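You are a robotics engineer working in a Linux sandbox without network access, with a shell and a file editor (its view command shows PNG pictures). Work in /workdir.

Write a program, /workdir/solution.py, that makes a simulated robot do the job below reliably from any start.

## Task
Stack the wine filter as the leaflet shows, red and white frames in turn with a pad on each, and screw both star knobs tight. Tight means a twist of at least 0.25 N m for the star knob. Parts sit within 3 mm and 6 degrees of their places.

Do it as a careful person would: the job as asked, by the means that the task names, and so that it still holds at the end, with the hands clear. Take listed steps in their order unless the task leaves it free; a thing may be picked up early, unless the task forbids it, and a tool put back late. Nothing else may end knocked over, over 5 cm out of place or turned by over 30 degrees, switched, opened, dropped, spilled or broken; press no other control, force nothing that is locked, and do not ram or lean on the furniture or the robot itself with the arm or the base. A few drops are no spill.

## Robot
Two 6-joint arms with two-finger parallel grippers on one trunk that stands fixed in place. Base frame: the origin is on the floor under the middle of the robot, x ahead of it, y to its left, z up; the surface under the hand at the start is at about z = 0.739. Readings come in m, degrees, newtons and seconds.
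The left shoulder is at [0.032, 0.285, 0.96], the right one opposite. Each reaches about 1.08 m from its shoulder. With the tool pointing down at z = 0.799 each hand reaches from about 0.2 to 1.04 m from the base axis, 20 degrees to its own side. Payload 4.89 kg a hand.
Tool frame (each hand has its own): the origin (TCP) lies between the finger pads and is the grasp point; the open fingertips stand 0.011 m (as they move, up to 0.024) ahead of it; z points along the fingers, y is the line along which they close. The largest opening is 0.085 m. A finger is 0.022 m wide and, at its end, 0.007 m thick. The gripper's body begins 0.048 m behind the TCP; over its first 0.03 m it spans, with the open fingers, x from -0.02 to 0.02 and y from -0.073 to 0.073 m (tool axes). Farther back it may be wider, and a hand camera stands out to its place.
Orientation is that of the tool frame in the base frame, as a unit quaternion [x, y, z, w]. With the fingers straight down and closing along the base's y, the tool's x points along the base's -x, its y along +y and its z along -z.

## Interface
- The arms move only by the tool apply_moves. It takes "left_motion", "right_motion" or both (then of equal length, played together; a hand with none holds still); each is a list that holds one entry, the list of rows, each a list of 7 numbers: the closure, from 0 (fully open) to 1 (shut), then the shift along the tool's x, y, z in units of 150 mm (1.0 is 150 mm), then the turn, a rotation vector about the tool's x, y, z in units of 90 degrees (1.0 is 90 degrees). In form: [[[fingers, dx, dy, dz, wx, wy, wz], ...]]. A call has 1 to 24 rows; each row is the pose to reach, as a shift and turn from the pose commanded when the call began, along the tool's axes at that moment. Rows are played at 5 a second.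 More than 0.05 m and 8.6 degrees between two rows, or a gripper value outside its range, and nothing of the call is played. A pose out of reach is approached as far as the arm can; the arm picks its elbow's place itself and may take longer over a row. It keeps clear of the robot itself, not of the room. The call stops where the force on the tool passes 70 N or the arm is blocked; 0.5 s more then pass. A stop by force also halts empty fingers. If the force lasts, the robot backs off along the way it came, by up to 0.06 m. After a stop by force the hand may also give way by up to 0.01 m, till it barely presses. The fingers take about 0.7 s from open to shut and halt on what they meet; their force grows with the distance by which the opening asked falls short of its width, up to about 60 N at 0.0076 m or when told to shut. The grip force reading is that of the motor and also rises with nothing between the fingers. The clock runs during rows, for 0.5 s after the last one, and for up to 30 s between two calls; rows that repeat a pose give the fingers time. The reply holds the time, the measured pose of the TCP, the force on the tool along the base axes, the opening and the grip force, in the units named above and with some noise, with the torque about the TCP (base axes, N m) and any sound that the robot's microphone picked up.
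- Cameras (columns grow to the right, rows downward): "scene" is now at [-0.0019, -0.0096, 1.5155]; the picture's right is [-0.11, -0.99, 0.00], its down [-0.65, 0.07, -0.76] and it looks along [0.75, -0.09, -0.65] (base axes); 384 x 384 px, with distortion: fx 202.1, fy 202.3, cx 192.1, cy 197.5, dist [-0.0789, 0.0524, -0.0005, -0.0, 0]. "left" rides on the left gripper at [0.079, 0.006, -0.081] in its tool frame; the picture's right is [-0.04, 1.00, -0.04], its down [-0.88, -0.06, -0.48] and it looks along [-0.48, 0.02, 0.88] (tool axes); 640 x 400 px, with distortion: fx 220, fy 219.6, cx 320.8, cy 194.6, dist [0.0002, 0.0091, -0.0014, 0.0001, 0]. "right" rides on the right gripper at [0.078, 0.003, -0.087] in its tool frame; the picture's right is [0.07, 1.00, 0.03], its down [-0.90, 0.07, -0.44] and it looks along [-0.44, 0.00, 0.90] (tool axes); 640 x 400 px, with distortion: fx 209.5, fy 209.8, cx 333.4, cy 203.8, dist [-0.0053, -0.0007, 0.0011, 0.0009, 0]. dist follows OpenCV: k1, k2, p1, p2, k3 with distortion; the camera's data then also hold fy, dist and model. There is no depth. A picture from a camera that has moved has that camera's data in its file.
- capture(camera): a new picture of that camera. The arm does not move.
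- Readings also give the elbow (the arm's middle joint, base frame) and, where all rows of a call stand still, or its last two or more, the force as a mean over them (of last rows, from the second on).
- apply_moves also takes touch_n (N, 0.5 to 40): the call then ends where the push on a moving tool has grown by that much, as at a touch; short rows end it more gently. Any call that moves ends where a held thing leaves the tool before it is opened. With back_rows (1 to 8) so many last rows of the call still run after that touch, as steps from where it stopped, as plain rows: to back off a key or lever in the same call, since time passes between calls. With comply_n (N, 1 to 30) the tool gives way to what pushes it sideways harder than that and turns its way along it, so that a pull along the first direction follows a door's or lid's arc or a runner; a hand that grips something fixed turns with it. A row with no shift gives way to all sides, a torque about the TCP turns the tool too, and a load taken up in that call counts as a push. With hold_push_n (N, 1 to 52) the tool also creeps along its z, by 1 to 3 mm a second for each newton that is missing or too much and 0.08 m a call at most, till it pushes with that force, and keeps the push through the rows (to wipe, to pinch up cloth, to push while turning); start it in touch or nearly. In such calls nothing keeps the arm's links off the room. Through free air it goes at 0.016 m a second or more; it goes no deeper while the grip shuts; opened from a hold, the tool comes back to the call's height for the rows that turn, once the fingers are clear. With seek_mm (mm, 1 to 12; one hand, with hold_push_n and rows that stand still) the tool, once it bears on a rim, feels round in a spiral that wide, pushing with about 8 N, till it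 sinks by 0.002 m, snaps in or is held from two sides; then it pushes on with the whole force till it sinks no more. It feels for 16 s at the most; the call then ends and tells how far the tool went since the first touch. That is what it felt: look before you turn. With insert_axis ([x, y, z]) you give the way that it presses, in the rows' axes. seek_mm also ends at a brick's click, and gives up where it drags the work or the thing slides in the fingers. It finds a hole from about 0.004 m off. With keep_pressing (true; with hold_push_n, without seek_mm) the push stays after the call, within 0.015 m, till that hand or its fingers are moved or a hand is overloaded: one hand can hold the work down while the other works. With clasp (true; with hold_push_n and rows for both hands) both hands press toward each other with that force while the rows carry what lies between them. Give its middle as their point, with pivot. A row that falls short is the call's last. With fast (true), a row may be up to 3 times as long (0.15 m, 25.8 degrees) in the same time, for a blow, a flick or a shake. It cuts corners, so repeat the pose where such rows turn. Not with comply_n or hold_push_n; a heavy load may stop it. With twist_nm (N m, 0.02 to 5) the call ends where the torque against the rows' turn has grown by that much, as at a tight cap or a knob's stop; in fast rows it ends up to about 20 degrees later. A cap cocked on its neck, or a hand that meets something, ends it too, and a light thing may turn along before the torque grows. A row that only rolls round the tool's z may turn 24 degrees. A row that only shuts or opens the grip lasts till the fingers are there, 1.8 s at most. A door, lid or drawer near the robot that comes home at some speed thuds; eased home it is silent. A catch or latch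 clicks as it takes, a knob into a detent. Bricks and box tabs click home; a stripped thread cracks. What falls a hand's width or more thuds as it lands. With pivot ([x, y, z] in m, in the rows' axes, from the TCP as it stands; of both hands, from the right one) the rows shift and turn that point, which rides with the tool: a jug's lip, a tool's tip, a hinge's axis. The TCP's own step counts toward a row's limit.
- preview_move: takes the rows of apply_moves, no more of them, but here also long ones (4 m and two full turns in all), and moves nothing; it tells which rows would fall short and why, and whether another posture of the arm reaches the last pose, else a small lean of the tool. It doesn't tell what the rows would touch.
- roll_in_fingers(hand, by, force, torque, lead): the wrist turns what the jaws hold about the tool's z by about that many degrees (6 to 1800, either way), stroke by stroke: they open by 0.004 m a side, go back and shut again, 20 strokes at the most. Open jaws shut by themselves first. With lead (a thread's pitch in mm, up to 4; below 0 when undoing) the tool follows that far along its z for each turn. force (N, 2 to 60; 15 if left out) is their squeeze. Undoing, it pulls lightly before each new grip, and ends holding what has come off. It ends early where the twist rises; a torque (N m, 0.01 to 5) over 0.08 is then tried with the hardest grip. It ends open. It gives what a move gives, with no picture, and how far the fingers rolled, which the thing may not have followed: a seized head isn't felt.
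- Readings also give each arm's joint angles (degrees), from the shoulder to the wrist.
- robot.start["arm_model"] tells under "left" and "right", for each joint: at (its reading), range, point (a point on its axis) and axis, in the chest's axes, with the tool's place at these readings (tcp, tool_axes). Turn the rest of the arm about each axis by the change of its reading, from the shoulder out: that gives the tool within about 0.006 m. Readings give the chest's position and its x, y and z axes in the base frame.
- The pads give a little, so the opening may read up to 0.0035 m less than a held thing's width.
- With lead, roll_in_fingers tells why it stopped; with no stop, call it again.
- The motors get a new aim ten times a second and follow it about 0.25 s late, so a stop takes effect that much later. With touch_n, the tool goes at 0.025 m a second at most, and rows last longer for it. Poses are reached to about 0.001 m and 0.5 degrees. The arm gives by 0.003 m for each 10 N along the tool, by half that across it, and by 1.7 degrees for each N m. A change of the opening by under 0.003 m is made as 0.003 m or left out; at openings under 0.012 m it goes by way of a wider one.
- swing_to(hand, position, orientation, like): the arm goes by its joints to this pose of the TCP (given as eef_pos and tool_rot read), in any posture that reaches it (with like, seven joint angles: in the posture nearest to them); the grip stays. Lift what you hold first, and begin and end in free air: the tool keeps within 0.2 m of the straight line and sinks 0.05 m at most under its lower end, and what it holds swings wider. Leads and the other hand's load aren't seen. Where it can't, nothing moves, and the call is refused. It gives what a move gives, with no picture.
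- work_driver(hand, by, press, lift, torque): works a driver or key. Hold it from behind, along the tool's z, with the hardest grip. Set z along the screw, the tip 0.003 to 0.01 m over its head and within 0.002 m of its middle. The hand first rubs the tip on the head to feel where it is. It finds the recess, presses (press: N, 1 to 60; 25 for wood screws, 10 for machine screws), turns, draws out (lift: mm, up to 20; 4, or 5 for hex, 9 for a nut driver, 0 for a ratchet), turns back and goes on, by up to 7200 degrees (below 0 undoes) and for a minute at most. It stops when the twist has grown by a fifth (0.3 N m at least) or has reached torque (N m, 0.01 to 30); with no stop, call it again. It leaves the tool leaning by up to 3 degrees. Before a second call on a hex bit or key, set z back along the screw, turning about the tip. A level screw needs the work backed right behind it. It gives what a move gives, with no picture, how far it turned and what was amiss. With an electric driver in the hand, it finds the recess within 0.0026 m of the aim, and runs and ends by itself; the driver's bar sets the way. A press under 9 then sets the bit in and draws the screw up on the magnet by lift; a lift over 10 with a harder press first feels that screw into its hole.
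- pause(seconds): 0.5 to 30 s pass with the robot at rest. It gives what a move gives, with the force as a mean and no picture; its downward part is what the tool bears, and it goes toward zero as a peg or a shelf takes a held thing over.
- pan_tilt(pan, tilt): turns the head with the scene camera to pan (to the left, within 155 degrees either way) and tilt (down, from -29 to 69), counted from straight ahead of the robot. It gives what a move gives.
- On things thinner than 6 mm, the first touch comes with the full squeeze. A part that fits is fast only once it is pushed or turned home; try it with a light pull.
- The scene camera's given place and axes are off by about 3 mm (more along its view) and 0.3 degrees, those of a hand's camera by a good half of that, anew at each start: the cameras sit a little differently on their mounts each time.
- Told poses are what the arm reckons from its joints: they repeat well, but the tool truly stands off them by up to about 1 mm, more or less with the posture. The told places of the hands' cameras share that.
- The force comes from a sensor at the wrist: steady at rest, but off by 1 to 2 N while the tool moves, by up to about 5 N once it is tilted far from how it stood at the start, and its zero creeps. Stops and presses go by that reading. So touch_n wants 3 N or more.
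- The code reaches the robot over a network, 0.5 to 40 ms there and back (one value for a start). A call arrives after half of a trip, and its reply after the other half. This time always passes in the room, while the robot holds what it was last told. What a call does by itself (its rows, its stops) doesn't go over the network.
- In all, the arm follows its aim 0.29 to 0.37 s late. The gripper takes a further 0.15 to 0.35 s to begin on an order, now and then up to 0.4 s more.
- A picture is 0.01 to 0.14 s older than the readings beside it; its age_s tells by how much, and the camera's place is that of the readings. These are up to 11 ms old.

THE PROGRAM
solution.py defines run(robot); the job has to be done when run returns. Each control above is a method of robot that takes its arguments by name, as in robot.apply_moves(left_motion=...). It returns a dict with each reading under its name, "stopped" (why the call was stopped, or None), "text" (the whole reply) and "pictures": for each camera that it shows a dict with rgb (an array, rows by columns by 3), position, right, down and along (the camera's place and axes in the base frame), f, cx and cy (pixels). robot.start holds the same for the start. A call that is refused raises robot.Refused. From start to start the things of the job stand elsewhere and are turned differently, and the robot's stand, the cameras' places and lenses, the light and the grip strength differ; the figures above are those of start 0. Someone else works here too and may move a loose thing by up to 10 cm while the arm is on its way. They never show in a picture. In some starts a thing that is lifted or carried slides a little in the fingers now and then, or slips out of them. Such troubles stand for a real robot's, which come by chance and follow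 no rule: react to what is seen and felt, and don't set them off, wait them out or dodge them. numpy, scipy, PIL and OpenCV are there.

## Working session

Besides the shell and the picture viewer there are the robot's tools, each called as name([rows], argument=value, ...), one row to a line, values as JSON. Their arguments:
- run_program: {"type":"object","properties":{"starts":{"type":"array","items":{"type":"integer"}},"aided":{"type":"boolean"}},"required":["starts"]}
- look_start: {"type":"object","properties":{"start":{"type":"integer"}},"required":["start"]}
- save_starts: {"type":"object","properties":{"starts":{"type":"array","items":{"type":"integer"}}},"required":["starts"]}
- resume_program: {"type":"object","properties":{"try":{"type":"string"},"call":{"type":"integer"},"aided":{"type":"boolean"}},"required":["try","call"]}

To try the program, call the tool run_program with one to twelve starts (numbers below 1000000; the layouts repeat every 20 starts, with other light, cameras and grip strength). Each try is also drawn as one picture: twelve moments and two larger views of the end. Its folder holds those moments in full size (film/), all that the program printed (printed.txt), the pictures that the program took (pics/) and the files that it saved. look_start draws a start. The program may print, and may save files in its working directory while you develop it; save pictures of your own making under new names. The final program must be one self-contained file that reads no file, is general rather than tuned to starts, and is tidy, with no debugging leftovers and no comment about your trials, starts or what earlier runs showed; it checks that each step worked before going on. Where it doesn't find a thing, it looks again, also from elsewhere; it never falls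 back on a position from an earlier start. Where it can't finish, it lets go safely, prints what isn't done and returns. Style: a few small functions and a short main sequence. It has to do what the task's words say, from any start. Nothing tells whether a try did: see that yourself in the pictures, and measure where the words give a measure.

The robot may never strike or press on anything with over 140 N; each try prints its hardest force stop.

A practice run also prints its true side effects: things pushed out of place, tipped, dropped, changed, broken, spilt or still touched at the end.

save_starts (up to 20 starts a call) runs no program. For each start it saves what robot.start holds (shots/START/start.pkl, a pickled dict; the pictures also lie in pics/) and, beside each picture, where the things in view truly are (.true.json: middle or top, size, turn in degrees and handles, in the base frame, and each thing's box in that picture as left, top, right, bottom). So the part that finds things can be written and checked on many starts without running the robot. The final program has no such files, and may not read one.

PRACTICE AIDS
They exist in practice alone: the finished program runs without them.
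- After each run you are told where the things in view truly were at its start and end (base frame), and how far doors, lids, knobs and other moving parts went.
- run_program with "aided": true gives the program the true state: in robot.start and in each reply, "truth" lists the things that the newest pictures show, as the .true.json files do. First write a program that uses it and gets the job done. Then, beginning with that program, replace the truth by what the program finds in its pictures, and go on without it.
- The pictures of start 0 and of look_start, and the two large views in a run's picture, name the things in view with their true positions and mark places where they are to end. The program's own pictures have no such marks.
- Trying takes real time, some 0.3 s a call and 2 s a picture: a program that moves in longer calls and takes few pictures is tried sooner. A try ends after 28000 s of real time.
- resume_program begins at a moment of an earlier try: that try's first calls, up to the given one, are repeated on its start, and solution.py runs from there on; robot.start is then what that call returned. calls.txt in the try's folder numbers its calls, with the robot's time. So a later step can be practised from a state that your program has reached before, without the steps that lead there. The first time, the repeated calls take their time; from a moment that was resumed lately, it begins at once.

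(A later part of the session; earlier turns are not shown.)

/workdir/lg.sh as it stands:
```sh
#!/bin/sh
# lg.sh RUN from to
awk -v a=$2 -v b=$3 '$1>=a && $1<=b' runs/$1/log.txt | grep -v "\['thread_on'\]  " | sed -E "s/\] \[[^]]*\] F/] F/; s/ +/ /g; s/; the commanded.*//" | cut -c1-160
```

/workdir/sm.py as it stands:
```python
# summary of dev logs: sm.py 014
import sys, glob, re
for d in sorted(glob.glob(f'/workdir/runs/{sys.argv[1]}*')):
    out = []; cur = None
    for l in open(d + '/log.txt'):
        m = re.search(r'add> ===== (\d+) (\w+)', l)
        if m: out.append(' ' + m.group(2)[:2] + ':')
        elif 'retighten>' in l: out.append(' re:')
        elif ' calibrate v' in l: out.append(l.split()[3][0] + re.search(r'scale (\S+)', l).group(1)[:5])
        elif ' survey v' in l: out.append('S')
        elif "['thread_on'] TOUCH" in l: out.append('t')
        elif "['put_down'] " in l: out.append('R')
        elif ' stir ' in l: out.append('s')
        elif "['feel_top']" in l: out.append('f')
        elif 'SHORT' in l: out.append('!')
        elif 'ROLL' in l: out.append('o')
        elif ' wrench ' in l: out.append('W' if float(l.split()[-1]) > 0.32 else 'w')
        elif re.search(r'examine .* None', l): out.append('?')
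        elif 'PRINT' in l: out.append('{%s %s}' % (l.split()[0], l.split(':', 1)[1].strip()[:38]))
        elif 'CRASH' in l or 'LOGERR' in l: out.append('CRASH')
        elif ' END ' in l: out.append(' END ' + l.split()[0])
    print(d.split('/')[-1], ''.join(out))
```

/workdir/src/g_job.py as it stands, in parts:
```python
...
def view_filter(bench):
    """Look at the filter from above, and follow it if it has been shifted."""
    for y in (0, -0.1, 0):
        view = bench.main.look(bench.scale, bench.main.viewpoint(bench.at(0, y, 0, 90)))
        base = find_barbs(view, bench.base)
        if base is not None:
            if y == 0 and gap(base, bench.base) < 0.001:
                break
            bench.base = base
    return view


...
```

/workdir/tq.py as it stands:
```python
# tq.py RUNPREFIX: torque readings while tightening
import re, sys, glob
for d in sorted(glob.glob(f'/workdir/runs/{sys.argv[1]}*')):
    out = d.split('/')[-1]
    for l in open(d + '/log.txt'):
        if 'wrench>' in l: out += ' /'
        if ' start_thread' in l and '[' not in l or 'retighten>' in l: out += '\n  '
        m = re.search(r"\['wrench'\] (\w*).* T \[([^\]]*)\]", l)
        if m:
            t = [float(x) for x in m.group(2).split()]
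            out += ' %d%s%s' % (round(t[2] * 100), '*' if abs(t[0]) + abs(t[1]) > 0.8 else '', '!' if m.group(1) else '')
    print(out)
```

run_program(starts=[65,66,67,68,69,70,71,72,73,74,77,79], aided=false)

```text
start 65: the program ran to its end; ended at 1604 s after 616 calls; force stops 0; side effects: none; picture: runs/023_start65/film.png
truly, at the start (base frame, m): red filter frame middle [0.834, 0.185, 0.757], turned -173.0 degrees; filter pad middle [0.801, 0.06, 0.762], turned -7.0 degrees; white filter frame middle [0.79, -0.555, 0.757], turned -130.0 degrees; filter pad middle [0.696, -0.377, 0.762], turned -34.0 degrees; red filter frame middle [1.064, 0.086, 0.755], turned -171.0 degrees; filter pad middle [0.958, 0.013, 0.762], turned 162.0 degrees; white filter frame middle [0.628, -0.469, 0.757], turned -9.0 degrees; filter pad middle [0.845, -0.421, 0.762], turned -37.0 degrees; pressure plate middle [0.915, -0.224, 0.764], turned -47.0 degrees; washer middle [0.866, -0.048, 0.76], turned 89.0 degrees; washer middle [0.804, -0.313, 0.76], turned 66.0 degrees; star knob middle [0.924, 0.155, 0.764], turned -141.0 degrees; star knob middle [0.657, -0.187, 0.754], turned 3.0 degrees; filter base middle [0.781, -0.169, 0.802], turned -105.0 degrees
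truly, at the end (base frame, m): red filter frame middle [0.785, -0.169, 0.804], turned 65.0 degrees; white filter frame middle [0.785, -0.17, 0.82], turned -116.0 degrees; red filter frame middle [0.785, -0.169, 0.774], turned -116.0 degrees; white filter frame middle [0.785, -0.17, 0.789], turned 64.0 degrees; pressure plate middle [0.786, -0.17, 0.842], turned -116.0 degrees; star knob middle [0.808, -0.122, 0.852], turned 124.0 degrees; star knob middle [0.762, -0.217, 0.852], turned -84.0 degrees
144 red frame: it left the fingers
217 red frame: it left the fingers
283 pad: it left the fingers

start 66: the program ran to its end; ended at 1397 s after 576 calls; force stops 0; side effects: none; picture: runs/023_start66/film.png
truly, at the start (base frame, m): red filter frame middle [0.511, 0.506, 0.758], turned -153.0 degrees; filter pad middle [0.603, 0.379, 0.765], turned 32.0 degrees; white filter frame middle [0.963, -0.133, 0.755], turned -8.0 degrees; filter pad middle [0.694, -0.057, 0.765], turned 161.0 degrees; red filter frame middle [0.778, 0.556, 0.759], turned 5.0 degrees; filter pad middle [0.758, 0.408, 0.765], turned -164.0 degrees; white filter frame middle [0.774, -0.181, 0.759], turned 28.0 degrees; filter pad middle [0.845, -0.026, 0.765], turned -2.0 degrees; pressure plate middle [0.821, 0.168, 0.765], turned -58.0 degrees; washer middle [0.713, 0.308, 0.762], turned -72.0 degrees; washer middle [0.76, 0.043, 0.762], turned 76.0 degrees; star knob middle [0.763, 0.299, 0.765], turned -178.0 degrees; star knob middle [0.593, 0.05, 0.756], turned -93.0 degrees; filter base middle [0.682, 0.166, 0.802], turned -79.0 degrees; grey plastic board middle [0.725, 0.174, 0.753], turned -79.0 degrees; wine filter leaflet middle [0.993, 0.214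, 0.876], turned -77.0 degrees
truly, at the end (base frame, m): red filter frame middle [0.697, 0.173, 0.775], turned 90.0 degrees; filter pad middle [0.698, 0.172, 0.783], turned 90.0 degrees; white filter frame middle [0.698, 0.173, 0.79], turned 90.0 degrees; filter pad middle [0.697, 0.172, 0.797], turned -90.0 degrees; red filter frame middle [0.698, 0.172, 0.805], turned -90.0 degrees; filter pad middle [0.697, 0.172, 0.812], turned -90.0 degrees; white filter frame middle [0.697, 0.173, 0.819], turned 90.0 degrees; filter pad middle [0.698, 0.173, 0.827], turned -90.0 degrees; pressure plate middle [0.698, 0.173, 0.841], turned -90.0 degrees; washer middle [0.698, 0.122, 0.837], turned -81.0 degrees; star knob middle [0.697, 0.223, 0.85], turned 162.0 degrees; star knob middle [0.697, 0.122, 0.85], turned -75.0 degrees
249 white frame: the grasp missed

start 67: the program ran to its end; ended at 1393 s after 552 calls; force stops 0; side effects: none; picture: runs/023_start67/film.png
truly, at the start (base frame, m): red filter frame middle [0.623, 0.455, 0.76], turned -120.0 degrees; filter pad middle [0.64, 0.331, 0.766], turned -171.0 degrees; white filter frame middle [0.842, -0.271, 0.758], turned -72.0 degrees; filter pad middle [0.684, -0.1, 0.766], turned -176.0 degrees; red filter frame middle [0.869, 0.501, 0.757], turned 49.0 degrees; filter pad middle [0.792, 0.34, 0.766], turned -164.0 degrees; white filter frame middle [0.64, -0.248, 0.76], turned 178.0 degrees; filter pad middle [0.833, -0.091, 0.766], turned 159.0 degrees; pressure plate middle [0.844, 0.111, 0.767], turned -31.0 degrees; washer middle [0.739, 0.255, 0.763], turned 96.0 degrees; washer middle [0.762, -0.008, 0.763], turned -77.0 degrees; star knob middle [0.657, 0.235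, 0.767], turned -34.0 degrees; star knob middle [0.572, 0.045, 0.758], turned 45.0 degrees; filter base middle [0.697, 0.118, 0.807], turned -85.0 degrees; grey plastic board middle [0.739, 0.122, 0.754], turned -85.0 degrees
truly, at the end (base frame, m): red filter frame middle [0.707, 0.119, 0.778], turned 95.0 degrees; filter pad middle [0.708, 0.119, 0.786], turned -85.0 degrees; white filter frame middle [0.707, 0.119, 0.826], turned 95.0 degrees; filter pad middle [0.708, 0.12, 0.802], turned -86.0 degrees; red filter frame middle [0.707, 0.118, 0.81], turned -85.0 degrees; filter pad middle [0.709, 0.119, 0.818], turned -85.0 degrees; white filter frame middle [0.707, 0.119, 0.794], turned 95.0 degrees; filter pad middle [0.708, 0.12, 0.833], turned -85.0 degrees; pressure plate middle [0.708, 0.118, 0.848], turned -86.0 degrees; washer middle [0.703, 0.173, 0.845], turned -66.0 degrees; star knob middle [0.703, 0.174, 0.859], turned 75.0 degrees; star knob middle [0.712, 0.064, 0.859], turned 96.0 degrees
497 pad: the grasp missed

start 68: the program ran to its end; ended at 789 s after 407 calls; force stops 0; side effects: none; picture: runs/023_start68/film.png
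truly, at the start (base frame, m): red filter frame middle [0.659, 0.266, 0.758], turned -167.0 degrees; filter pad middle [0.648, 0.124, 0.764], turned 9.0 degrees; white filter frame middle [0.753, -0.462, 0.758], turned 128.0 degrees; filter pad middle [0.578, -0.32, 0.764], turned 156.0 degrees; red filter frame middle [0.883, 0.196, 0.757], turned 175.0 degrees; filter pad middle [0.8, 0.106, 0.764], turned 172.0 degrees; white filter frame middle [0.555, -0.47, 0.758], turned -150.0 degrees; filter pad middle [0.738, -0.339, 0.764], turned -1.0 degrees; pressure plate middle [0.761, -0.123, 0.765], turned -100.0 degrees; washer middle [0.722, 0.027, 0.761], turned 67.0 degrees; washer middle [0.681, -0.242, 0.761], turned 68.0 degrees; star knob middle [0.538, -0.044, 0.755], turned 138.0 degrees; star knob middle [0.569, -0.215, 0.765], turned 132.0 degrees; filter base middle [0.645, -0.101, 0.803], turned -98.0 degrees; grey plastic board middle [0.689, -0.108, 0.752], turned -98.0 degrees
truly, at the end (base frame, m): red filter frame middle [0.656, -0.103, 0.775], turned -98.0 degrees; filter pad middle [0.656, -0.103, 0.797], turned -99.0 degrees; white filter frame middle [0.656, -0.104, 0.82], turned -98.0 degrees; filter pad middle [0.655, -0.103, 0.782], turned 82.0 degrees; red filter frame middle [0.656, -0.103, 0.805], turned 82.0 degrees; filter pad middle [0.655, -0.102, 0.827], turned -98.0 degrees; white filter frame middle [0.656, -0.103, 0.79], turned -98.0 degrees; filter pad middle [0.656, -0.104, 0.812], turned -98.0 degrees; pressure plate middle [0.656, -0.102, 0.842], turned -98.0 degrees; washer middle [0.663, -0.051, 0.838], turned 64.0 degrees; washer middle [0.648, -0.154, 0.839], turned 68.0 degrees; star knob middle [0.538, -0.044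, 0.755], turned 138.0 degrees; star knob middle [0.569, -0.215, 0.765], turned 132.0 degrees
319 red frame: the grasp missed
784 Stopped: no loose washer is to be seen. Not done: washer, star knob, star knob, the last tightening of both knobs.

start 69: the program ran to its end; ended at 1321 s after 519 calls; force stops 0; side effects: none; picture: runs/023_start69/film.png
truly, at the start (base frame, m): red filter frame middle [0.751, 0.238, 0.751], turned 94.0 degrees; filter pad middle [0.767, 0.045, 0.759], turned -30.0 degrees; white filter frame middle [0.761, -0.565, 0.751], turned 82.0 degrees; filter pad middle [0.658, -0.366, 0.759], turned 148.0 degrees; red filter frame middle [0.976, 0.13, 0.753], turned -25.0 degrees; filter pad middle [0.922, 0.011, 0.759], turned -33.0 degrees; white filter frame middle [0.56, -0.531, 0.75], turned 111.0 degrees; filter pad middle [0.82, -0.402, 0.759], turned 161.0 degrees; pressure plate middle [0.886, -0.207, 0.76], turned 40.0 degrees; washer middle [0.833, -0.054, 0.756], turned -103.0 degrees; washer middle [0.774, -0.304, 0.756], turned -70.0 degrees; star knob middle [0.62, -0.068, 0.754], turned -114.0 degrees; star knob middle [0.641, -0.258, 0.76], turned -163.0 degrees; filter base middle [0.748, -0.166, 0.8], turned -104.0 degrees; grey plastic board middle [0.79, -0.176, 0.747], turned -104.0 degrees
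truly, at the end (base frame, m): red filter frame middle [0.757, -0.168, 0.771], turned 76.0 degrees; filter pad middle [0.759, -0.168, 0.794], turned -105.0 degrees; white filter frame middle [0.758, -0.169, 0.818], turned -105.0 degrees; filter pad middle [0.758, -0.168, 0.779], turned 76.0 degrees; red filter frame middle [0.758, -0.168, 0.802], turned -105.0 degrees; filter pad middle [0.759, -0.168, 0.826], turned 75.0 degrees; white filter frame middle [0.758, -0.169, 0.787], turned -105.0 degrees; filter pad middle [0.758, -0.169, 0.81], turned 75.0 degrees; pressure plate middle [0.759, -0.167, 0.84], turned 75.0 degrees; washer middle [0.772, -0.116, 0.837], turned -121.0 degrees; star knob middle [0.744, -0.22, 0.851], turned -124.0 degrees; star knob middle [0.772, -0.116, 0.851], turned 109.0 degrees

start 70: the program ran to its end; ended at 1304 s after 533 calls; force stops 0; side effects: none; picture: runs/023_start70/film.png
truly, at the start (base frame, m): red filter frame middle [0.585, 0.371, 0.763], turned 169.0 degrees; filter pad middle [0.606, 0.203, 0.769], turned 173.0 degrees; white filter frame middle [0.818, -0.371, 0.762], turned 146.0 degrees; filter pad middle [0.583, -0.222, 0.769], turned 30.0 degrees; red filter frame middle [0.509, -0.359, 0.764], turned -25.0 degrees; filter pad middle [0.772, 0.196, 0.769], turned -176.0 degrees; white filter frame middle [0.789, 0.331, 0.764], turned -4.0 degrees; filter pad middle [0.747, -0.235, 0.769], turned -178.0 degrees; pressure plate middle [0.781, 0.015, 0.771], turned -106.0 degrees; washer middle [0.693, 0.113, 0.767], turned -93.0 degrees; washer middle [0.678, -0.146, 0.767], turned -93.0 degrees; star knob middle [0.534, 0.028, 0.771], turned -142.0 degrees; star knob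 middle [0.495, -0.109, 0.761], turned -91.0 degrees; filter base middle [0.631, -0.014, 0.811], turned -93.0 degrees; grey plastic board middle [0.676, -0.016, 0.758], turned -93.0 degrees
truly, at the end (base frame, m): red filter frame middle [0.645, -0.013, 0.813], turned 90.0 degrees; filter pad middle [0.643, -0.015, 0.805], turned 88.0 degrees; white filter frame middle [0.644, -0.013, 0.797], turned -90.0 degrees; filter pad middle [0.645, -0.014, 0.789], turned -91.0 degrees; red filter frame middle [0.644, -0.014, 0.781], turned 90.0 degrees; filter pad middle [0.644, -0.014, 0.837], turned -91.0 degrees; white filter frame middle [0.645, -0.014, 0.829], turned -91.0 degrees; filter pad middle [0.644, -0.014, 0.821], turned 90.0 degrees; pressure plate middle [0.644, -0.013, 0.851], turned -91.0 degrees; washer middle [0.644, 0.041, 0.848], turned -97.0 degrees; washer middle [0.644, -0.068, 0.848], turned -91.0 degrees; star knob middle [0.644, 0.041, 0.862], turned 116.0 degrees; star knob middle [0.643, -0.068, 0.862], turned 122.0 degrees

start 71: the program ran to its end; ended at 1437 s after 554 calls; force stops 0; side effects: none; picture: runs/023_start71/film.png
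truly, at the start (base frame, m): red filter frame middle [0.673, 0.403, 0.755], turned -14.0 degrees; filter pad middle [0.71, 0.248, 0.761], turned -8.0 degrees; white filter frame middle [0.927, -0.318, 0.754], turned 1.0 degrees; filter pad middle [0.757, -0.176, 0.761], turned 14.0 degrees; red filter frame middle [0.851, 0.43, 0.754], turned -41.0 degrees; filter pad middle [0.867, 0.268, 0.761], turned 5.0 degrees; white filter frame middle [0.707, -0.329, 0.755], turned -66.0 degrees; filter pad middle [0.905, -0.158, 0.761], turned 11.0 degrees; pressure plate middle [0.89, 0.017, 0.761], turned -84.0 degrees; washer middle [0.807, 0.177, 0.758], turned -70.0 degrees; washer middle [0.833, -0.076, 0.758], turned 122.0 degrees; star knob middle [0.671, 0.154, 0.761], turned -68.0 degrees; star knob middle [0.733, -0.09, 0.761], turned 158.0 degrees; filter base middle [0.765, 0.043, 0.799], turned -84.0 degrees; grey plastic board middle [0.808, 0.048, 0.749], turned -84.0 degrees
truly, at the end (base frame, m): red filter frame middle [0.777, 0.047, 0.771], turned -90.0 degrees; filter pad middle [0.778, 0.046, 0.779], turned 90.0 degrees; white filter frame middle [0.778, 0.047, 0.817], turned 90.0 degrees; filter pad middle [0.777, 0.046, 0.794], turned -90.0 degrees; red filter frame middle [0.777, 0.046, 0.802], turned -90.0 degrees; filter pad middle [0.778, 0.046, 0.809], turned 90.0 degrees; white filter frame middle [0.777, 0.046, 0.787], turned 90.0 degrees; filter pad middle [0.777, 0.046, 0.824], turned -90.0 degrees; pressure plate middle [0.778, 0.048, 0.838], turned -90.0 degrees; washer middle [0.777, 0.098, 0.835], turned 97.0 degrees; star knob middle [0.778, -0.005, 0.848], turned -67.0 degrees; star knob middle [0.777, 0.099, 0.848], turned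 173.0 degrees
truly, parts that move: red gift box left front ear turns from 90 (shut) to 0 (open) degrees: -0 at the start, -0 to -0 on the way, -0 at the end; red gift box left inner wall turns from 90 (shut) to 0 (open) degrees: 0 at the start, 0 to 0 on the way, 0 at the end
300 pad: it left the fingers

start 72: the program ran to its end; ended at 1127 s after 504 calls; force stops 0; side effects: none; picture: runs/023_start72/film.png
truly, at the start (base frame, m): red filter frame middle [0.598, -0.325, 0.758], turned -99.0 degrees; filter pad middle [0.676, 0.233, 0.764], turned -178.0 degrees; white filter frame middle [0.835, -0.333, 0.758], turned 173.0 degrees; filter pad middle [0.661, -0.196, 0.764], turned -164.0 degrees; red filter frame middle [0.896, 0.412, 0.755], turned 122.0 degrees; filter pad middle [0.841, 0.23, 0.764], turned -177.0 degrees; white filter frame middle [0.643, 0.359, 0.758], turned 176.0 degrees; filter pad middle [0.828, -0.207, 0.764], turned -10.0 degrees; pressure plate middle [0.856, -0.009, 0.765], turned -41.0 degrees; washer middle [0.763, 0.144, 0.761], turned -102.0 degrees; washer middle [0.753, -0.114, 0.761], turned -107.0 degrees; star knob middle [0.651, 0.15, 0.765], turned 38.0 degrees; star knob middle [0.642, -0.077, 0.765], turned -23.0 degrees; filter base middle [0.707, 0.016, 0.802], turned -93.0 degrees; grey plastic board middle [0.752, 0.014, 0.752], turned -93.0 degrees
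truly, at the end (base frame, m): red filter frame middle [0.715, 0.013, 0.775], turned -97.0 degrees; filter pad middle [0.715, 0.012, 0.783], turned -97.0 degrees; white filter frame middle [0.715, 0.013, 0.82], turned -98.0 degrees; filter pad middle [0.715, 0.012, 0.797], turned -97.0 degrees; red filter frame middle [0.715, 0.012, 0.805], turned 82.0 degrees; filter pad middle [0.714, 0.013, 0.812], turned -97.0 degrees; white filter frame middle [0.715, 0.011, 0.79], turned 83.0 degrees; filter pad middle [0.715, 0.013, 0.827], turned -97.0 degrees; pressure plate middle [0.715, 0.013, 0.841], turned -97.0 degrees; washer middle [0.708, -0.039, 0.837], turned -108.0 degrees; washer middle [0.721, 0.062, 0.838], turned -105.0 degrees; star knob middle [0.708, -0.039, 0.851], turned -120.0 degrees; star knob middle [0.644, -0.078, 0.765], turned -23.0 degrees
1120 Stopped: no loose star knob is to be seen. Not done: star knob, the last tightening of both knobs.

start 73: the program ran to its end; ended at 1525 s after 548 calls; force stops 0; side effects: none; picture: runs/023_start73/film.png
truly, at the start (base frame, m): red filter frame middle [0.546, 0.482, 0.756], turned 112.0 degrees; filter pad middle [0.615, 0.298, 0.765], turned -164.0 degrees; white filter frame middle [0.825, -0.275, 0.757], turned -112.0 degrees; filter pad middle [0.684, -0.121, 0.765], turned 18.0 degrees; red filter frame middle [0.784, 0.475, 0.759], turned 168.0 degrees; filter pad middle [0.771, 0.328, 0.765], turned -6.0 degrees; white filter frame middle [0.676, -0.292, 0.757], turned -169.0 degrees; filter pad middle [0.833, -0.097, 0.765], turned -163.0 degrees; pressure plate middle [0.827, 0.11, 0.766], turned 114.0 degrees; washer middle [0.719, 0.233, 0.762],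 turned -63.0 degrees; washer middle [0.754, -0.027, 0.762], turned 81.0 degrees; star knob middle [0.588, 0.202, 0.766], turned -13.0 degrees; star knob middle [0.576, 0.044, 0.756], turned 84.0 degrees; filter base middle [0.683, 0.097, 0.806], turned -82.0 degrees; grey plastic board middle [0.725, 0.103, 0.753], turned -82.0 degrees
truly, at the end (base frame, m): red filter frame middle [0.696, 0.1, 0.777], turned -86.0 degrees; filter pad middle [0.696, 0.099, 0.785], turned -85.0 degrees; white filter frame middle [0.697, 0.099, 0.824], turned -86.0 degrees; filter pad middle [0.696, 0.1, 0.8], turned 94.0 degrees; red filter frame middle [0.696, 0.099, 0.808], turned 94.0 degrees; filter pad middle [0.697, 0.099, 0.816], turned 94.0 degrees; white filter frame middle [0.696, 0.099, 0.792], turned -85.0 degrees; filter pad middle [0.696, 0.099, 0.832], turned 94.0 degrees; pressure plate middle [0.696, 0.1, 0.847], turned 94.0 degrees; washer middle [0.7, 0.044, 0.843], turned -64.0 degrees; star knob middle [0.692, 0.154, 0.858], turned 160.0 degrees; star knob middle [0.7, 0.045, 0.857], turned -118.0 degrees
452 white frame: the grasp missed

start 74: the program ran to its end; ended at 1734 s after 743 calls; force stops 0; side effects: none; picture: runs/023_start74/film.png
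truly, at the start (base frame, m): red filter frame middle [0.438, 0.376, 0.75], turned -168.0 degrees; filter pad middle [0.599, 0.259, 0.765], turned -5.0 degrees; white filter frame middle [0.804, -0.298, 0.759], turned 91.0 degrees; filter pad middle [0.611, -0.147, 0.765], turned -148.0 degrees; red filter frame middle [0.773, 0.425, 0.759], turned 67.0 degrees; filter pad middle [0.759, 0.267, 0.765], turned 16.0 degrees; white filter frame middle [0.533, -0.298, 0.757], turned -41.0 degrees; filter pad middle [0.764, -0.152, 0.765], turned 167.0 degrees; pressure plate middle [0.77, 0.074, 0.766], turned 43.0 degrees; washer middle [0.689, 0.18, 0.762], turned -96.0 degrees; washer middle [0.695, -0.07, 0.762], turned -73.0 degrees; star knob middle [0.724, 0.167, 0.766], turned 6.0 degrees; star knob middle [0.567, -0.042, 0.766], turned -101.0 degrees; filter base middle [0.64, 0.057, 0.803], turned -89.0 degrees; grey plastic board middle [0.683, 0.058, 0.754], turned -89.0 degrees
truly, at the end (base frame, m): red filter frame middle [0.625, 0.061, 0.776], turned 60.0 degrees; filter pad middle [0.625, 0.061, 0.783], turned 60.0 degrees; white filter frame middle [0.625, 0.061, 0.82], turned -119.0 degrees; filter pad middle [0.626, 0.062, 0.797], turned -121.0 degrees; red filter frame middle [0.625, 0.061, 0.805], turned -119.0 degrees; filter pad middle [0.625, 0.061, 0.812], turned 61.0 degrees; white filter frame middle [0.624, 0.061, 0.79], turned -119.0 degrees; filter pad middle [0.625, 0.061, 0.827], turned 60.0 degrees; pressure plate middle [0.626, 0.061, 0.841], turned 60.0 degrees; washer middle [0.6, 0.017, 0.837], turned -129.0 degrees; star knob middle [0.65, 0.105, 0.851], turned 106.0 degrees; star knob middle [0.6, 0.017, 0.851], turned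 20.0 degrees
1727 Stopped: a knob does not get tight. Not done: the last tightening of both knobs.

start 77: the program ran to its end; ended at 1255 s after 462 calls; force stops 0; side effects: none; picture: runs/023_start77/film.png
truly, at the start (base frame, m): red filter frame middle [0.66, 0.349, 0.757], turned -147.0 degrees; filter pad middle [0.713, 0.228, 0.762], turned 172.0 degrees; white filter frame middle [0.958, -0.339, 0.753], turned -128.0 degrees; filter pad middle [0.706, -0.193, 0.762], turned 166.0 degrees; red filter frame middle [0.884, 0.364, 0.757], turned -106.0 degrees; filter pad middle [0.861, 0.236, 0.762], turned -10.0 degrees; white filter frame middle [0.629, -0.337, 0.754], turned 86.0 degrees; filter pad middle [0.867, -0.194, 0.762], turned -23.0 degrees; pressure plate middle [0.877, -0.001, 0.763], turned -99.0 degrees; washer middle [0.795, 0.147, 0.76], turned 91.0 degrees; washer middle [0.794, -0.102, 0.76], turned -108.0 degrees; star knob middle [0.629, 0.063, 0.754], turned -29.0 degrees; star knob middle [0.625, -0.077, 0.754], turned 157.0 degrees; filter base middle [0.745, 0.022, 0.801], turned -90.0 degrees; grey plastic board middle [0.788, 0.022, 0.751], turned -90.0 degrees
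truly, at the end (base frame, m): red filter frame middle [0.752, 0.022, 0.774], turned 88.0 degrees; filter pad middle [0.753, 0.022, 0.781], turned -92.0 degrees; white filter frame middle [0.752, 0.023, 0.819], turned -92.0 degrees; filter pad middle [0.753, 0.022, 0.796], turned 88.0 degrees; red filter frame middle [0.752, 0.022, 0.804], turned 88.0 degrees; filter pad middle [0.753, 0.022, 0.811], turned 88.0 degrees; white filter frame middle [0.753, 0.021, 0.789], turned 88.0 degrees; filter pad middle [0.753, 0.022, 0.826], turned -92.0 degrees; pressure plate middle [0.753, 0.023, 0.84], turned -92.0 degrees; washer middle [0.751, -0.03, 0.837], turned 89.0 degrees; washer middle [0.754, 0.073, 0.837], turned -121.0 degrees; star knob middle [0.751, -0.03, 0.851], turned 153.0 degrees; star knob middle [0.754, 0.074, 0.851], turned -29.0 degrees

start 79: the program ran to its end; ended at 1387 s after 530 calls; force stops 0; side effects: none; picture: runs/023_start79/film.png
truly, at the start (base frame, m): red filter frame middle [0.685, 0.392, 0.754], turned 33.0 degrees; filter pad middle [0.686, 0.242, 0.76], turned 18.0 degrees; white filter frame middle [0.98, -0.298, 0.754], turned 148.0 degrees; filter pad middle [0.752, -0.18, 0.76], turned 7.0 degrees; red filter frame middle [0.851, 0.392, 0.754], turned 12.0 degrees; filter pad middle [0.844, 0.26, 0.76], turned -12.0 degrees; white filter frame middle [0.737, -0.33, 0.754], turned 127.0 degrees; filter pad middle [0.909, -0.152, 0.76], turned -141.0 degrees; pressure plate middle [0.925, -0.006, 0.76], turned 75.0 degrees; washer middle [0.793, 0.17, 0.757], turned -50.0 degrees; washer middle [0.829, -0.082, 0.757], turned 96.0 degrees; star knob middle [0.657, 0.153, 0.761], turned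 33.0 degrees; star knob middle [0.648, -0.086, 0.751], turned -127.0 degrees; filter base middle [0.756, 0.036, 0.798], turned -81.0 degrees; grey plastic board middle [0.798, 0.042, 0.748], turned -81.0 degrees
truly, at the end (base frame, m): red filter frame middle [0.768, 0.038, 0.771], turned -82.0 degrees; filter pad middle [0.768, 0.038, 0.778], turned 98.0 degrees; white filter frame middle [0.767, 0.038, 0.815], turned -82.0 degrees; filter pad middle [0.768, 0.039, 0.793], turned -83.0 degrees; red filter frame middle [0.768, 0.037, 0.8], turned -82.0 degrees; filter pad middle [0.768, 0.038, 0.808], turned 98.0 degrees; white filter frame middle [0.767, 0.038, 0.785], turned -82.0 degrees; filter pad middle [0.768, 0.038, 0.823], turned -82.0 degrees; pressure plate middle [0.768, 0.038, 0.837], turned 98.0 degrees; washer middle [0.775, -0.014, 0.833], turned -54.0 degrees; washer middle [0.761, 0.088, 0.833], turned 89.0 degrees; star knob middle [0.774, -0.014, 0.847], turned 162.0 degrees; star knob middle [0.76, 0.089, 0.847], turned 63.0 degrees
```

```bash
cd /workdir; python3 sm.py 023; python3 tq.py 023
```

```text
023_start65 r1.006S re:{144.5 it left the fingers}?R{216.7 it left the fingers}s pa:{282.8 it left the fingers} wh: pa: re:Ss pa: wh: pa:s pl: wa: wa: kn:ttttooowowoWf kn:??RttooowowoWf re:W re:W END 1603.7
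023_start66 l0.970S re:s pa: wh:R{248.6 the grasp missed}?R pa: re: pa: wh:S pa: pl: wa: wa: kn:tttttoowowowoWf kn:?tttooWf re:W re:W END 1396.6
023_start67 l1.051S re: pa: wh: pa:t re: pa: wh:Rs pa:R{497.4 the grasp missed}?S pl: wa:t wa: kn:ooowowoWf kn:??ooowoWf re:W re:W END 1393.1
023_start68 r0.993S re: pa:ttts wh:s pa:tts re:{319.4 the grasp missed}?R pa:tts wh:s pa:ttts pl: wa:tttt wa:SS{784.0 no loose washer is to be seen. Not don} END 789.3
023_start69 r1.037S re:R pa: wh:s pa: re:R pa: wh: pa: pl: wa: wa: kn:RtooowowoWf kn:ooowoWf re:W re:W END 1320.9
023_start70 r1.044S re: pa: wh: pa: re:R pa:s wh:R pa: pl: wa: wa: kn:tttttttttttooowowoWf kn:tooowowoWf re:W re:W END 1303.5
023_start71 l0.991S re: pa: wh:R pa:{300.0 it left the fingers} re: pa: wh:R pa:s pl: wa: wa: kn:tooowowoWf kn:ttttttttttttttttoooWf re:W re:W END 1436.7
023_start72 l0.983S re: pa: wh: pa: re: pa: wh:R pa: pl:? wa: wa:t kn:ooowowowo!W!f kn:??S??S?{1119.8 no loose star knob is to be seen. Not } END 1127.2
023_start73 l1.047S re: pa: wh:R pa: re: pa: wh:R{452.2 the grasp missed}? pa: pl: wa: wa: kn:tooowowowoWf kn:tooowowoWf re:W re:W END 1525.4
023_start74 l0.973S re: pa: wh: pa: re: pa: wh:R pa: pl: wa: wa: kn:tooowowoWf kn:?ttttooowowoWf re:wowowowowowowowowow{1726.6 a knob does not get tight. Not done: t} END 1733.5
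023_start77 l0.996S re:s pa: wh: pa: re: pa: wh:R pa:R pl: wa: wa:t kn:tooowoWf kn:ttoooWf re:W re:W END 1255.4
023_start79 l0.985S re: pa: wh:R pa: re: pa: wh:R pa:Rt pl: wa: wa: kn:tooowowoWf kn:tooowowoWf re:W re:W END 1386.8
023_start65 / 11 10 14 14 12 13 12 14 14 15 16 14 18 17 16 / 16 16 21 18 19 17 23 26 21 22 18 24 26 26 23 / 21 23 27 28 21 24 24 26 28 27 47 / 1 10 10 9 13 12 9 12 11 13 14 14 18 20 15 / 17 17 18 20 22 22 24 27 26 31 28 30 31 33 36 / 28 74
   / 26 45
   / -3!
023_start66 / 9 10 10 8 7 15 10 16 18 12 24 17 20 26 18 / 20 11 7 11 9 9 12 10 8 7 5 -5 0 15 22 / 18 15 15 18 11 25 27 32 31 9 20 29 25 33 20 / 39 45 / 12 23 25 29 37 37 47
   / -1 14 19 22 26 31 38 41 49
   / 12 50
023_start67 / 6 7 12 11 10 10 11 9 11 11 13 10 11 11 13 / 8 14 14 14 17 14 15 19 15 20 20 19 22 18 25 / 19 21 23 25 26 25 26 25 50 / 7 13 12 9 10 12 11 14 11 13 18 20 17 20 18 / 18 19 21 21 24 24 24 26 26 28 30 33 31 55
   / 23 39 44
   / 8!
023_start68
023_start69 / 5 12 13 13 13 17 13 14 13 14 19 19 20 25 22 / 22 24 23 20 30 36 27 27 33 39 30 31 32 33 33 / 27 34 30 34 37 36 37 20 31 31 50 / 5 4 5 6 11 5 6 8 7 8 11 10 7 0 9 / 5 12 12 13 16 19 20 24 23 24 29 24 36 69
   / 48
   / 47
023_start70 / 11 10 14 16 11 17 14 16 19 17 17 19 20 19 20 / 16 17 14 20 22 22 28 23 28 25 26 25 32 24 37 / 27 31 26 28 32 31 34 56 / 10 10 9 10 11 11 13 13 16 17 18 16 19 17 17 / 21 18 17 22 25 23 26 32 32 31 39 34 35 38 36 / 12!
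   / 7!
   / 11!
023_start71 / -2 1 7 3 10 16 10 10 20 10 15 19 12 16 10 / 16 19 9 5 23 3 21 15 13 12 20 14 12 14 16 / 11 19 18 18 22 31 27 39 / 8 8 9 15 18 22 26 28 34 41
   / 33 38 45
   / 2!
023_start72 / 4 -1 9 4 4 9 12 3 18 11 18 8 7 21 6 / 6 13 12 15 11* 6 16 12 13 10 16 17 23 20 5 / 8 0 7 15 7 28 22 29 28 15 17 21 26 18 37 / 5* 12 15 15 16 5 2 23 47
023_start73 / 6 1 8 8 11 12 9 12 14 13 10 14 12 13 16 / 15 18 17 17 17 18 20 19 21 19 24 21 24 24 23 / 20 26 23 24 26 27 23 26 29 26 29 35 30 32 32 / 24 40 / 6 5 6 4 5 8 10 8 9 10 10 12 9 13 12 / 13 12 13 13 15 15 15 17 17 19 24 20 23 24 22 / 22 27 28 29 30 32 34 36 38
   / 27 50
   / 28 34 34 35 37 41 36
023_start74 / 6 11 11 9 7 9 9 9 11 11 12 11 14 14 10 / 15 16 16 13 13 19 17 17 16 13 15 18 19 16 16 / 21 19 20 20 23 22 22 21 23 22 23 24 24 51 / 6 8 10 9 6 11 11 11 10 14 13 12 11 15 12 / 13 14 14 16 18 16 18 18 21 20 20 21 25 25 24 / 2!
   / 3 1 1 2 2 2 3 1 2 2 3 2 2 11 22 / 1 3 4 2 3 2 1 2 2 2 1 1 2 3 2 / 3 4 1 3 3 4 2 2 2 3 2 1 2 2 1 / 2 2 1 3 1 2 3 3 2 2 3 2 2 1 3 / 2 3 2 3 2 2 2 1 3 3 3 2 1 2 3 / 2 3 1 2 3 2 1 2 2 3 2 3 1 -1 2 / 3 3 2 3 1 1 2 2 3 2 1 1 1 2 0 / 1 2 0 2 2 2 3 0 1 3 0 0 1 4 1 / 3 2 3 2 2 3 1 2 2 1 3 3 2 1 2 / 3 2 4 2 2 4 2 2 3 1 1 3 2 1 1
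023_start77 / 5 8 8 9 9 13 15 21 9 8 10 25 16 27 25 / 15 12* 17 20 10 3 18 17 27 30 39 47 / 14 27 29 36 40
   / 14 15 21 23 31 33 38 47
   / 4!
023_start79 / 10 9 9 11 9 12 15 16 19 17 16 20 16 16 22 / 15 18 22 22 19 20 22 27 21 21 20 21 18 20 26 / 29 25 21 19 23 4! / 10 7 8 8 8 8 10 13 11 10 10 12 10 13 15 / 13 18 15 18 15 17 15 18 20 20 20 20 23 23 22 / 20 10!
   / 36 54
   / 11!
```

```bash
cd /workdir && for s in 65 66 70 71 72 73 74; do echo -n "$s: "; awk '/add> ===== 11/{p=1} p&&/find_barbs|add>|retighten>/' runs/023_start$s/log.txt | sed -E 's/ +/ /g; s/find_barbs//; s/cpu.*//; s/^ ?[0-9.]+ //' | tr '\n' ' '; echo; done; ./lg.sh 023_start72 640 1000 | grep -v "'wrench'\] \[" | cut -c1-170 | head -40
```

```text
65: add> ===== 11 knob   v98 [-0.74 0.26 0.16] add> ===== 12 knob   v114 [ -0.01 -6.22 -11.26]  v115 [0.03 0.83 0.04]  v116 [-0.42 -0.91 0.19] retighten> ===== retighten> ===== 
66: add> ===== 11 knob   v95 [ -2.86 6.94 -11.09]  v96 [0.04 0.49 0.28]  v97 [-0.11 -0.51 -0.03] add> ===== 12 knob   v109 [-0.32 -0.95 0.21]  v110 [0.09 0.62 0.06]  v111 [ 0.04 -0.3 -0.08] retighten> ===== retighten> ===== 
70: add> ===== 11 knob   v86 [-0.19 0.16 -0.18] add> ===== 12 knob   v92 [0.61 1.53 2.8 ]  v93 [-0.22 0.9 -0.04]  v94 [ 0.46 -1. 0.01] retighten> ===== retighten> ===== 
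71: add> ===== 11 knob   v78 [-1.53 2.37 -5.29]  v79 [-0.02 0.75 0.03]  v80 [ 0.33 -0.55 -0.08] add> ===== 12 knob   v101 [-0.74 -0.26 -0.91]  v102 [-0.26 0.36 0.15]  v103 [ 0.09 -0.61 -0.17] retighten> ===== retighten> ===== 
72: add> ===== 11 knob   v77 [ 3.51 -1.38 -4.58]  v78 [0.1 0.71 0.16]  v79 [-0.28 -0.74 -0.26] add> ===== 12 knob  
73: add> ===== 11 knob   v79 [-0.73 3.19 -3.45]  v80 [0.25 0.99 0.17]  v81 [-0.14 -1.12 -0.12] add> ===== 12 knob   v87 [ 0. 0.01 -0.16] retighten> ===== retighten> ===== 
74: add> ===== 11 knob   v77 [ 0.25 0.73 -0.35]  v78 [ 0.14 0.32 -0.06]  v79 [ 0.12 -0.35 -0.02] add> ===== 12 knob   v91 False  v92 False  v93 False retighten> ===== 
 658.8 ROLL ['fingers rolled: 840.0', 'strokes: 6'] [ 51.7 0.6 110.1 -0.4 0.4 -59.7] [1. 1.2 0.8] [-0.15 0.12 0. ] 0.0449
 719.1 ROLL ['fingers rolled: 840.0', 'strokes: 6'] [ 51.2 0.7 108.7 -0.4 -0.1 -60.2] [-0.4 0.7 1.3] [-0.09 -0.08 0.01] 0.0449
 739.3 STOP the twist at the wrist rose to the torque asked for
 739.3 ROLL ['fingers rolled: 99.0', 'strokes: 3', 'stopped: the twist at the wrist rose to the torque asked for'] [ 50.7 0.2 108.6 0. -0.2 14.7] [0.6 0.9 0.5] 
 741.1 wrench> yaw 146.9
 756.0 clasp 0.0309
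 785.1 wrench 0.0
 798.5 STOP the twist at the wrist rose to the torque asked for
 798.5 ROLL ['fingers rolled: 1.0', 'strokes: 2', 'stopped: the twist at the wrist rose to the torque asked for'] [ 52.3 -0. 104.1 0.2 -0.3 68.8] [0.7 2. 0.4] [
 799.5 wrench> yaw 164.0
 814.7 clasp 0.0337
 843.1 wrench 0.0
 856.1 STOP the twist at the wrist rose to the torque asked for
 856.1 ROLL ['fingers rolled: 0.0', 'strokes: 2', 'stopped: the twist at the wrist rose to the torque asked for'] [ 50.1 -2.2 104.3 -0.9 -0.2 107.6] [0.4 1.2 0.
 857.5 wrench> yaw -166.3
 871.5 clasp 0.0313
 902.0 wrench 0.0
 915.0 STOP the twist at the wrist rose to the torque asked for
 915.0 ROLL ['fingers rolled: 1.0', 'strokes: 2', 'stopped: the twist at the wrist rose to the torque asked for'] [ 47.8 -2.5 105.3 -0.4 0.8 114.1] [0.7 1.4 0.2
 915.8 wrench> yaw -158.8
 920.9 . l ['clasp'] [ 48.8 -1.5 105.8] lag [-2.3 -1.5 1.5] F [-10.3 -5.9 2.8] w 0.0354
 923.9 . l ['clasp'] [ 48.7 -1.8 105.7] lag [-2.4 -1.8 1.4] F [-1. 0.8 0.2] w 0.0476
 933.1 . l ['clasp'] [ 49. -2.3 107.8] lag [-2.1 -2.3 3.5] F [ -9.5 -11.3 11.3] w 0.0326
 933.1 clasp 0.0326
 934.9 . l ['wrench'] SHORT [ 49. -3.2 107. ] lag [0. 0. 0.] F [-12.5 -16.7 26.1] w 0.0326
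 953.2 wrench 1.0
 954.6 . l ['screwed_down'] SHORT [ 53.4 2.2 137.2] lag [0. 0. 0.] F [-1.9 1.1 0.7] w 0.0476
 956.2 find_barbs v77 [ 3.51 -1.38 -4.58]
 957.9 find_barbs v78 [0.1 0.71 0.16]
 959.6 find_barbs v79 [-0.28 -0.74 -0.26]
 964.8 . l ['feel_top'] TOUCH [ 51.6 0.1 117.5] lag [ 0.5 0.1 -0. ] F [-0.8 -0. 0.4] w 0.0
 964.8 feel_top 0.2
 964.8 add> ===== 12 knob cpu 84
 973.2 examine v82 knob [-183.6 -108. -1.8 3.9 -125.5 -125.5] -> None
 981.6 examine v85 knob [106.1 -58.9 -8.1 0. 0. 133.6] -> None
```

```bash
cd /workdir && awk '$1>=739 && $1<=830' runs/023_start72/log.txt | grep -E "\[ *'(wrench|clasp)'\]|clasp" | sed -E "s/ +/ /g; s/\. l //" | cut -c1-150; echo; ./lg.sh 023_start74 1130 1330 | grep -v "'wrench'\] \[" | cut -c1-170 | head -30;  python3 dv.py 023_start74 full 2 1 79 91
```

```text
 756.0 clasp 0.0309
 757.8 ['wrench'] [ 51.4 0.4 103.9] lag [0.3 0.4 9.6] [-0. -0.3 -0.2] F [-3.3 -3.8 19.1] w 0.0309
 759.2 ['wrench'] [ 51.4 0.4 103.9] lag [0.3 0.5 9.6] [-0.2 -0.2 0.1] F [-3.4 -3.8 19.2] w 0.0309 T [-0.08 0.08 0.04] yaw 160.0
 760.8 ['wrench'] [ 51.4 0.4 103.7] lag [0.3 0.5 9.4] [-0.2 -0.2 -0. ] F [-4.2 -3.5 20.7] w 0.0309 T [-0.2 0.25 -0.01] yaw 155.9
 762.2 ['wrench'] [ 51.4 0.4 103.7] lag [0.3 0.5 9.4] [-0.2 -0.2 0.1] F [-3.2 -5.7 19.1] w 0.0309 T [ 0.01 -0.13 0.09] yaw 152.0
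 763.6 ['wrench'] [ 51.4 0.6 103.6] lag [0.3 0.6 9.3] [-0.3 -0.2 -0. ] F [-3.9 -4.2 19.1] w 0.0303 T [-0.13 0.07 0.04] yaw 147.8
 765.0 ['wrench'] [ 51.4 0.6 103.5] lag [0.3 0.6 9.2] [-0.3 -0.4 0.4] F [-3.5 -4. 18.9] w 0.0303 T [-0.17 0.15 0.04] yaw 144.3
 766.4 ['wrench'] [ 51.5 0.6 103.3] lag [0.4 0.6 9. ] [-0.2 -0.4 -0. ] F [-3.5 -4.5 18.1] w 0.0303 T [-0.19 0.11 0.09] yaw 139.9
 767.8 ['wrench'] [ 51.5 0.6 103.1] lag [0.4 0.6 8.8] [-0.2 -0.4 0.1] F [-2.3 -1.1 18.9] w 0.0303 T [-0.05 -0.03 0.12] yaw 135.9
 769.2 ['wrench'] [ 51.6 0.6 103. ] lag [0.5 0.6 8.7] [-0.2 -0.3 0.1] F [-3.5 -1.1 17.8] w 0.0303 T [0.03 0.09 0.03] yaw 132.0
 770.7 ['wrench'] [ 51.5 0.8 102.7] lag [0.3 0.8 8.4] [ 0. -0.3 0.2] F [-2.6 -2.8 16.4] w 0.0303 T [0.03 0.03 0.18] yaw 128.0
 772.1 ['wrench'] [ 51.5 0.8 102.4] lag [0.3 0.8 8.1] [-0.2 -0.3 0.2] F [-3. -1.2 17.8] w 0.0303 T [-0.09 -0.02 0.11] yaw 124.1
 773.5 ['wrench'] [ 51.6 0.7 102.2] lag [0.5 0.7 7.9] [-0.3 -0.3 0.4] F [-2.8 -0.4 16.5] w 0.0303 T [-0.14 0.05 0.18] yaw 120.3
 774.9 ['wrench'] [ 51.7 0.6 101.9] lag [0.6 0.6 7.6] [-0.2 -0.5 0.3] F [-2.5 -0.5 15. ] w 0.0309 T [-0.11 0.04 0.08] yaw 116.1
 776.7 ['wrench'] [ 51.7 0.8 101.2] lag [0.5 0.8 6.9] [-0.3 -0.4 0.3] F [0.2 1.8 8.4] w 0.0309 T [-0.26 -0.13 0.07] yaw 112.2
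 778.1 ['wrench'] [ 51.7 0.7 100.8] lag [0.6 0.7 6.5] [-0.2 -0.5 0.3] F [-1.7 -2.2 18.8] w 0.0309 T [-0.1 0.13 0.21] yaw 108.1
 779.7 ['wrench'] [ 51.8 0.5 100.3] lag [0.7 0.5 6. ] [-0.3 -0.4 0.1] F [0.6 0.2 8. ] w 0.0309 T [-0.24 -0.14 0.06] yaw 104.0
 780.7 ['wrench'] [ 51.7 0.3 100.1] lag [ 0.6 0.3 -0.2] [-0.2 -0. 0. ] F [ 0.9 -1.2 2.7] w 0.0303
 782.9 ['wrench'] [ 51.7 0.1 100.1] lag [ 0.6 0.1 -0.2] [-0.2 -0. 0. ] F [-1.3 -0.2 1.3] w 0.0483
 785.1 ['wrench'] [ 51.1 0.2 103.7] lag [-0. 0.2 -0.6] [-0. -0.2 -0.1] F [-0.8 0.1 0.5] w 0.0483
 814.7 clasp 0.0337
 816.5 ['wrench'] [ 51.3 0.6 104.6] lag [ 0.2 0.5 10.3] [-0.3 -0. 0.1] F [ 0.5 -3.2 18.9] w 0.0337
 817.9 ['wrench'] [ 51.4 0.4 104.6] lag [ 0.3 0.5 10.3] [-0.3 -0.1 0.2] F [-0.1 -2.8 19.6] w 0.0337 T [-0.25 0.17 0.06] yaw -169.9
 819.3 ['wrench'] [ 51.5 0.5 104.5] lag [ 0.4 0.5 10.2] [-0.2 -0.4 0.2] F [-0.6 -3.3 20.1] w 0.0337 T [-0.32 0.16 0.13] yaw -173.9
 820.7 ['wrench'] [ 51.6 0.6 104.4] lag [ 0.5 0.6 10.1] [-0.3 -0.3 0.2] F [ 1. -3.2 19. ] w 0.0337 T [-0.24 0.1 0.12] yaw -177.9
 822.1 ['wrench'] [ 51.7 0.6 104.4] lag [ 0.6 0.6 10.1] [-0.4 -0.3 0.2] F [-0.7 -3.1 18.7] w 0.0337 T [-0.37 0.07 0.15] yaw 178.1
 823.5 ['wrench'] [ 51.8 0.6 104.3] lag [ 0.7 0.6 10. ] [-0.4 -0.3 0.4] F [-1.2 -1.9 17.3] w 0.0337 T [-0.61 0.27 0.11] yaw 174.3
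 824.9 ['wrench'] [ 52.1 0.6 104.4] lag [ 1. 0.6 10.1] [-0.1 -0.3 0.5] F [-0.8 -1.9 19.5] w 0.0337 T [-0.29 0.21 0.06] yaw 170.4
 826.3 ['wrench'] [ 52.2 0.6 104. ] lag [1.1 0.6 9.7] [-0.1 -0.2 0.2] F [ 0.2 -1.7 16.4] w 0.0337 T [-0.49 0.2 0.16] yaw 166.1
 827.8 ['wrench'] [ 52.2 0.7 103.3] lag [1.1 0.7 9. ] [-0.1 -0.2 0.5] F [ 0. -0.3 13.2] w 0.0337 T [-0.51 0.2 0.12] yaw 162.4
 829.2 ['wrench'] [ 52.2 0.7 102.8] lag [1.1 0.7 8.5] [-0.3 -0.3 0.3] F [ 0.8 -1.6 12.9] w 0.0333 T [-0.33 0.06 0.13] yaw 158.2

1134.0 ROLL ['fingers rolled: 840.0', 'strokes: 6'] [-51.6 -0.9 106.8 0.2 -0.9 -59.8] [0.4 0.6 0.1] [-0.06 0.05 0.02] 0.0445
1203.1 STOP the twist at the wrist rose to the torque asked for
1203.1 ROLL ['fingers rolled: 739.0', 'strokes: 7', 'stopped: the twist at the wrist rose to the torque asked for'] [-51.5 -0.9 106.5 1. 0.6 85.5] [ 0.4 0.7 -0.
1204.6 wrench> yaw 151.0
1220.8 clasp 0.0313
1250.5 wrench 0.0
1263.3 STOP the twist at the wrist rose to the torque asked for
1263.3 ROLL ['fingers rolled: 0.0', 'strokes: 2', 'stopped: the twist at the wrist rose to the torque asked for'] [-51.5 -0.1 104.2 0.5 -0. 89. ] [ 0.3 0.6 -0.4
1264.9 wrench> yaw -179.0
1269.2 clasp 0.0303
1298.9 wrench 0.0
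1315.8 STOP the twist at the wrist rose to the torque asked for
1315.8 ROLL ['fingers rolled: 64.0', 'strokes: 2', 'stopped: the twist at the wrist rose to the torque asked for'] [-48.8 4.2 104.1 0.4 -0.2 79.4] [ 0.7 0.4 -0.
1317.6 wrench> yaw -178.9
1327.8 clasp 0.0303
```

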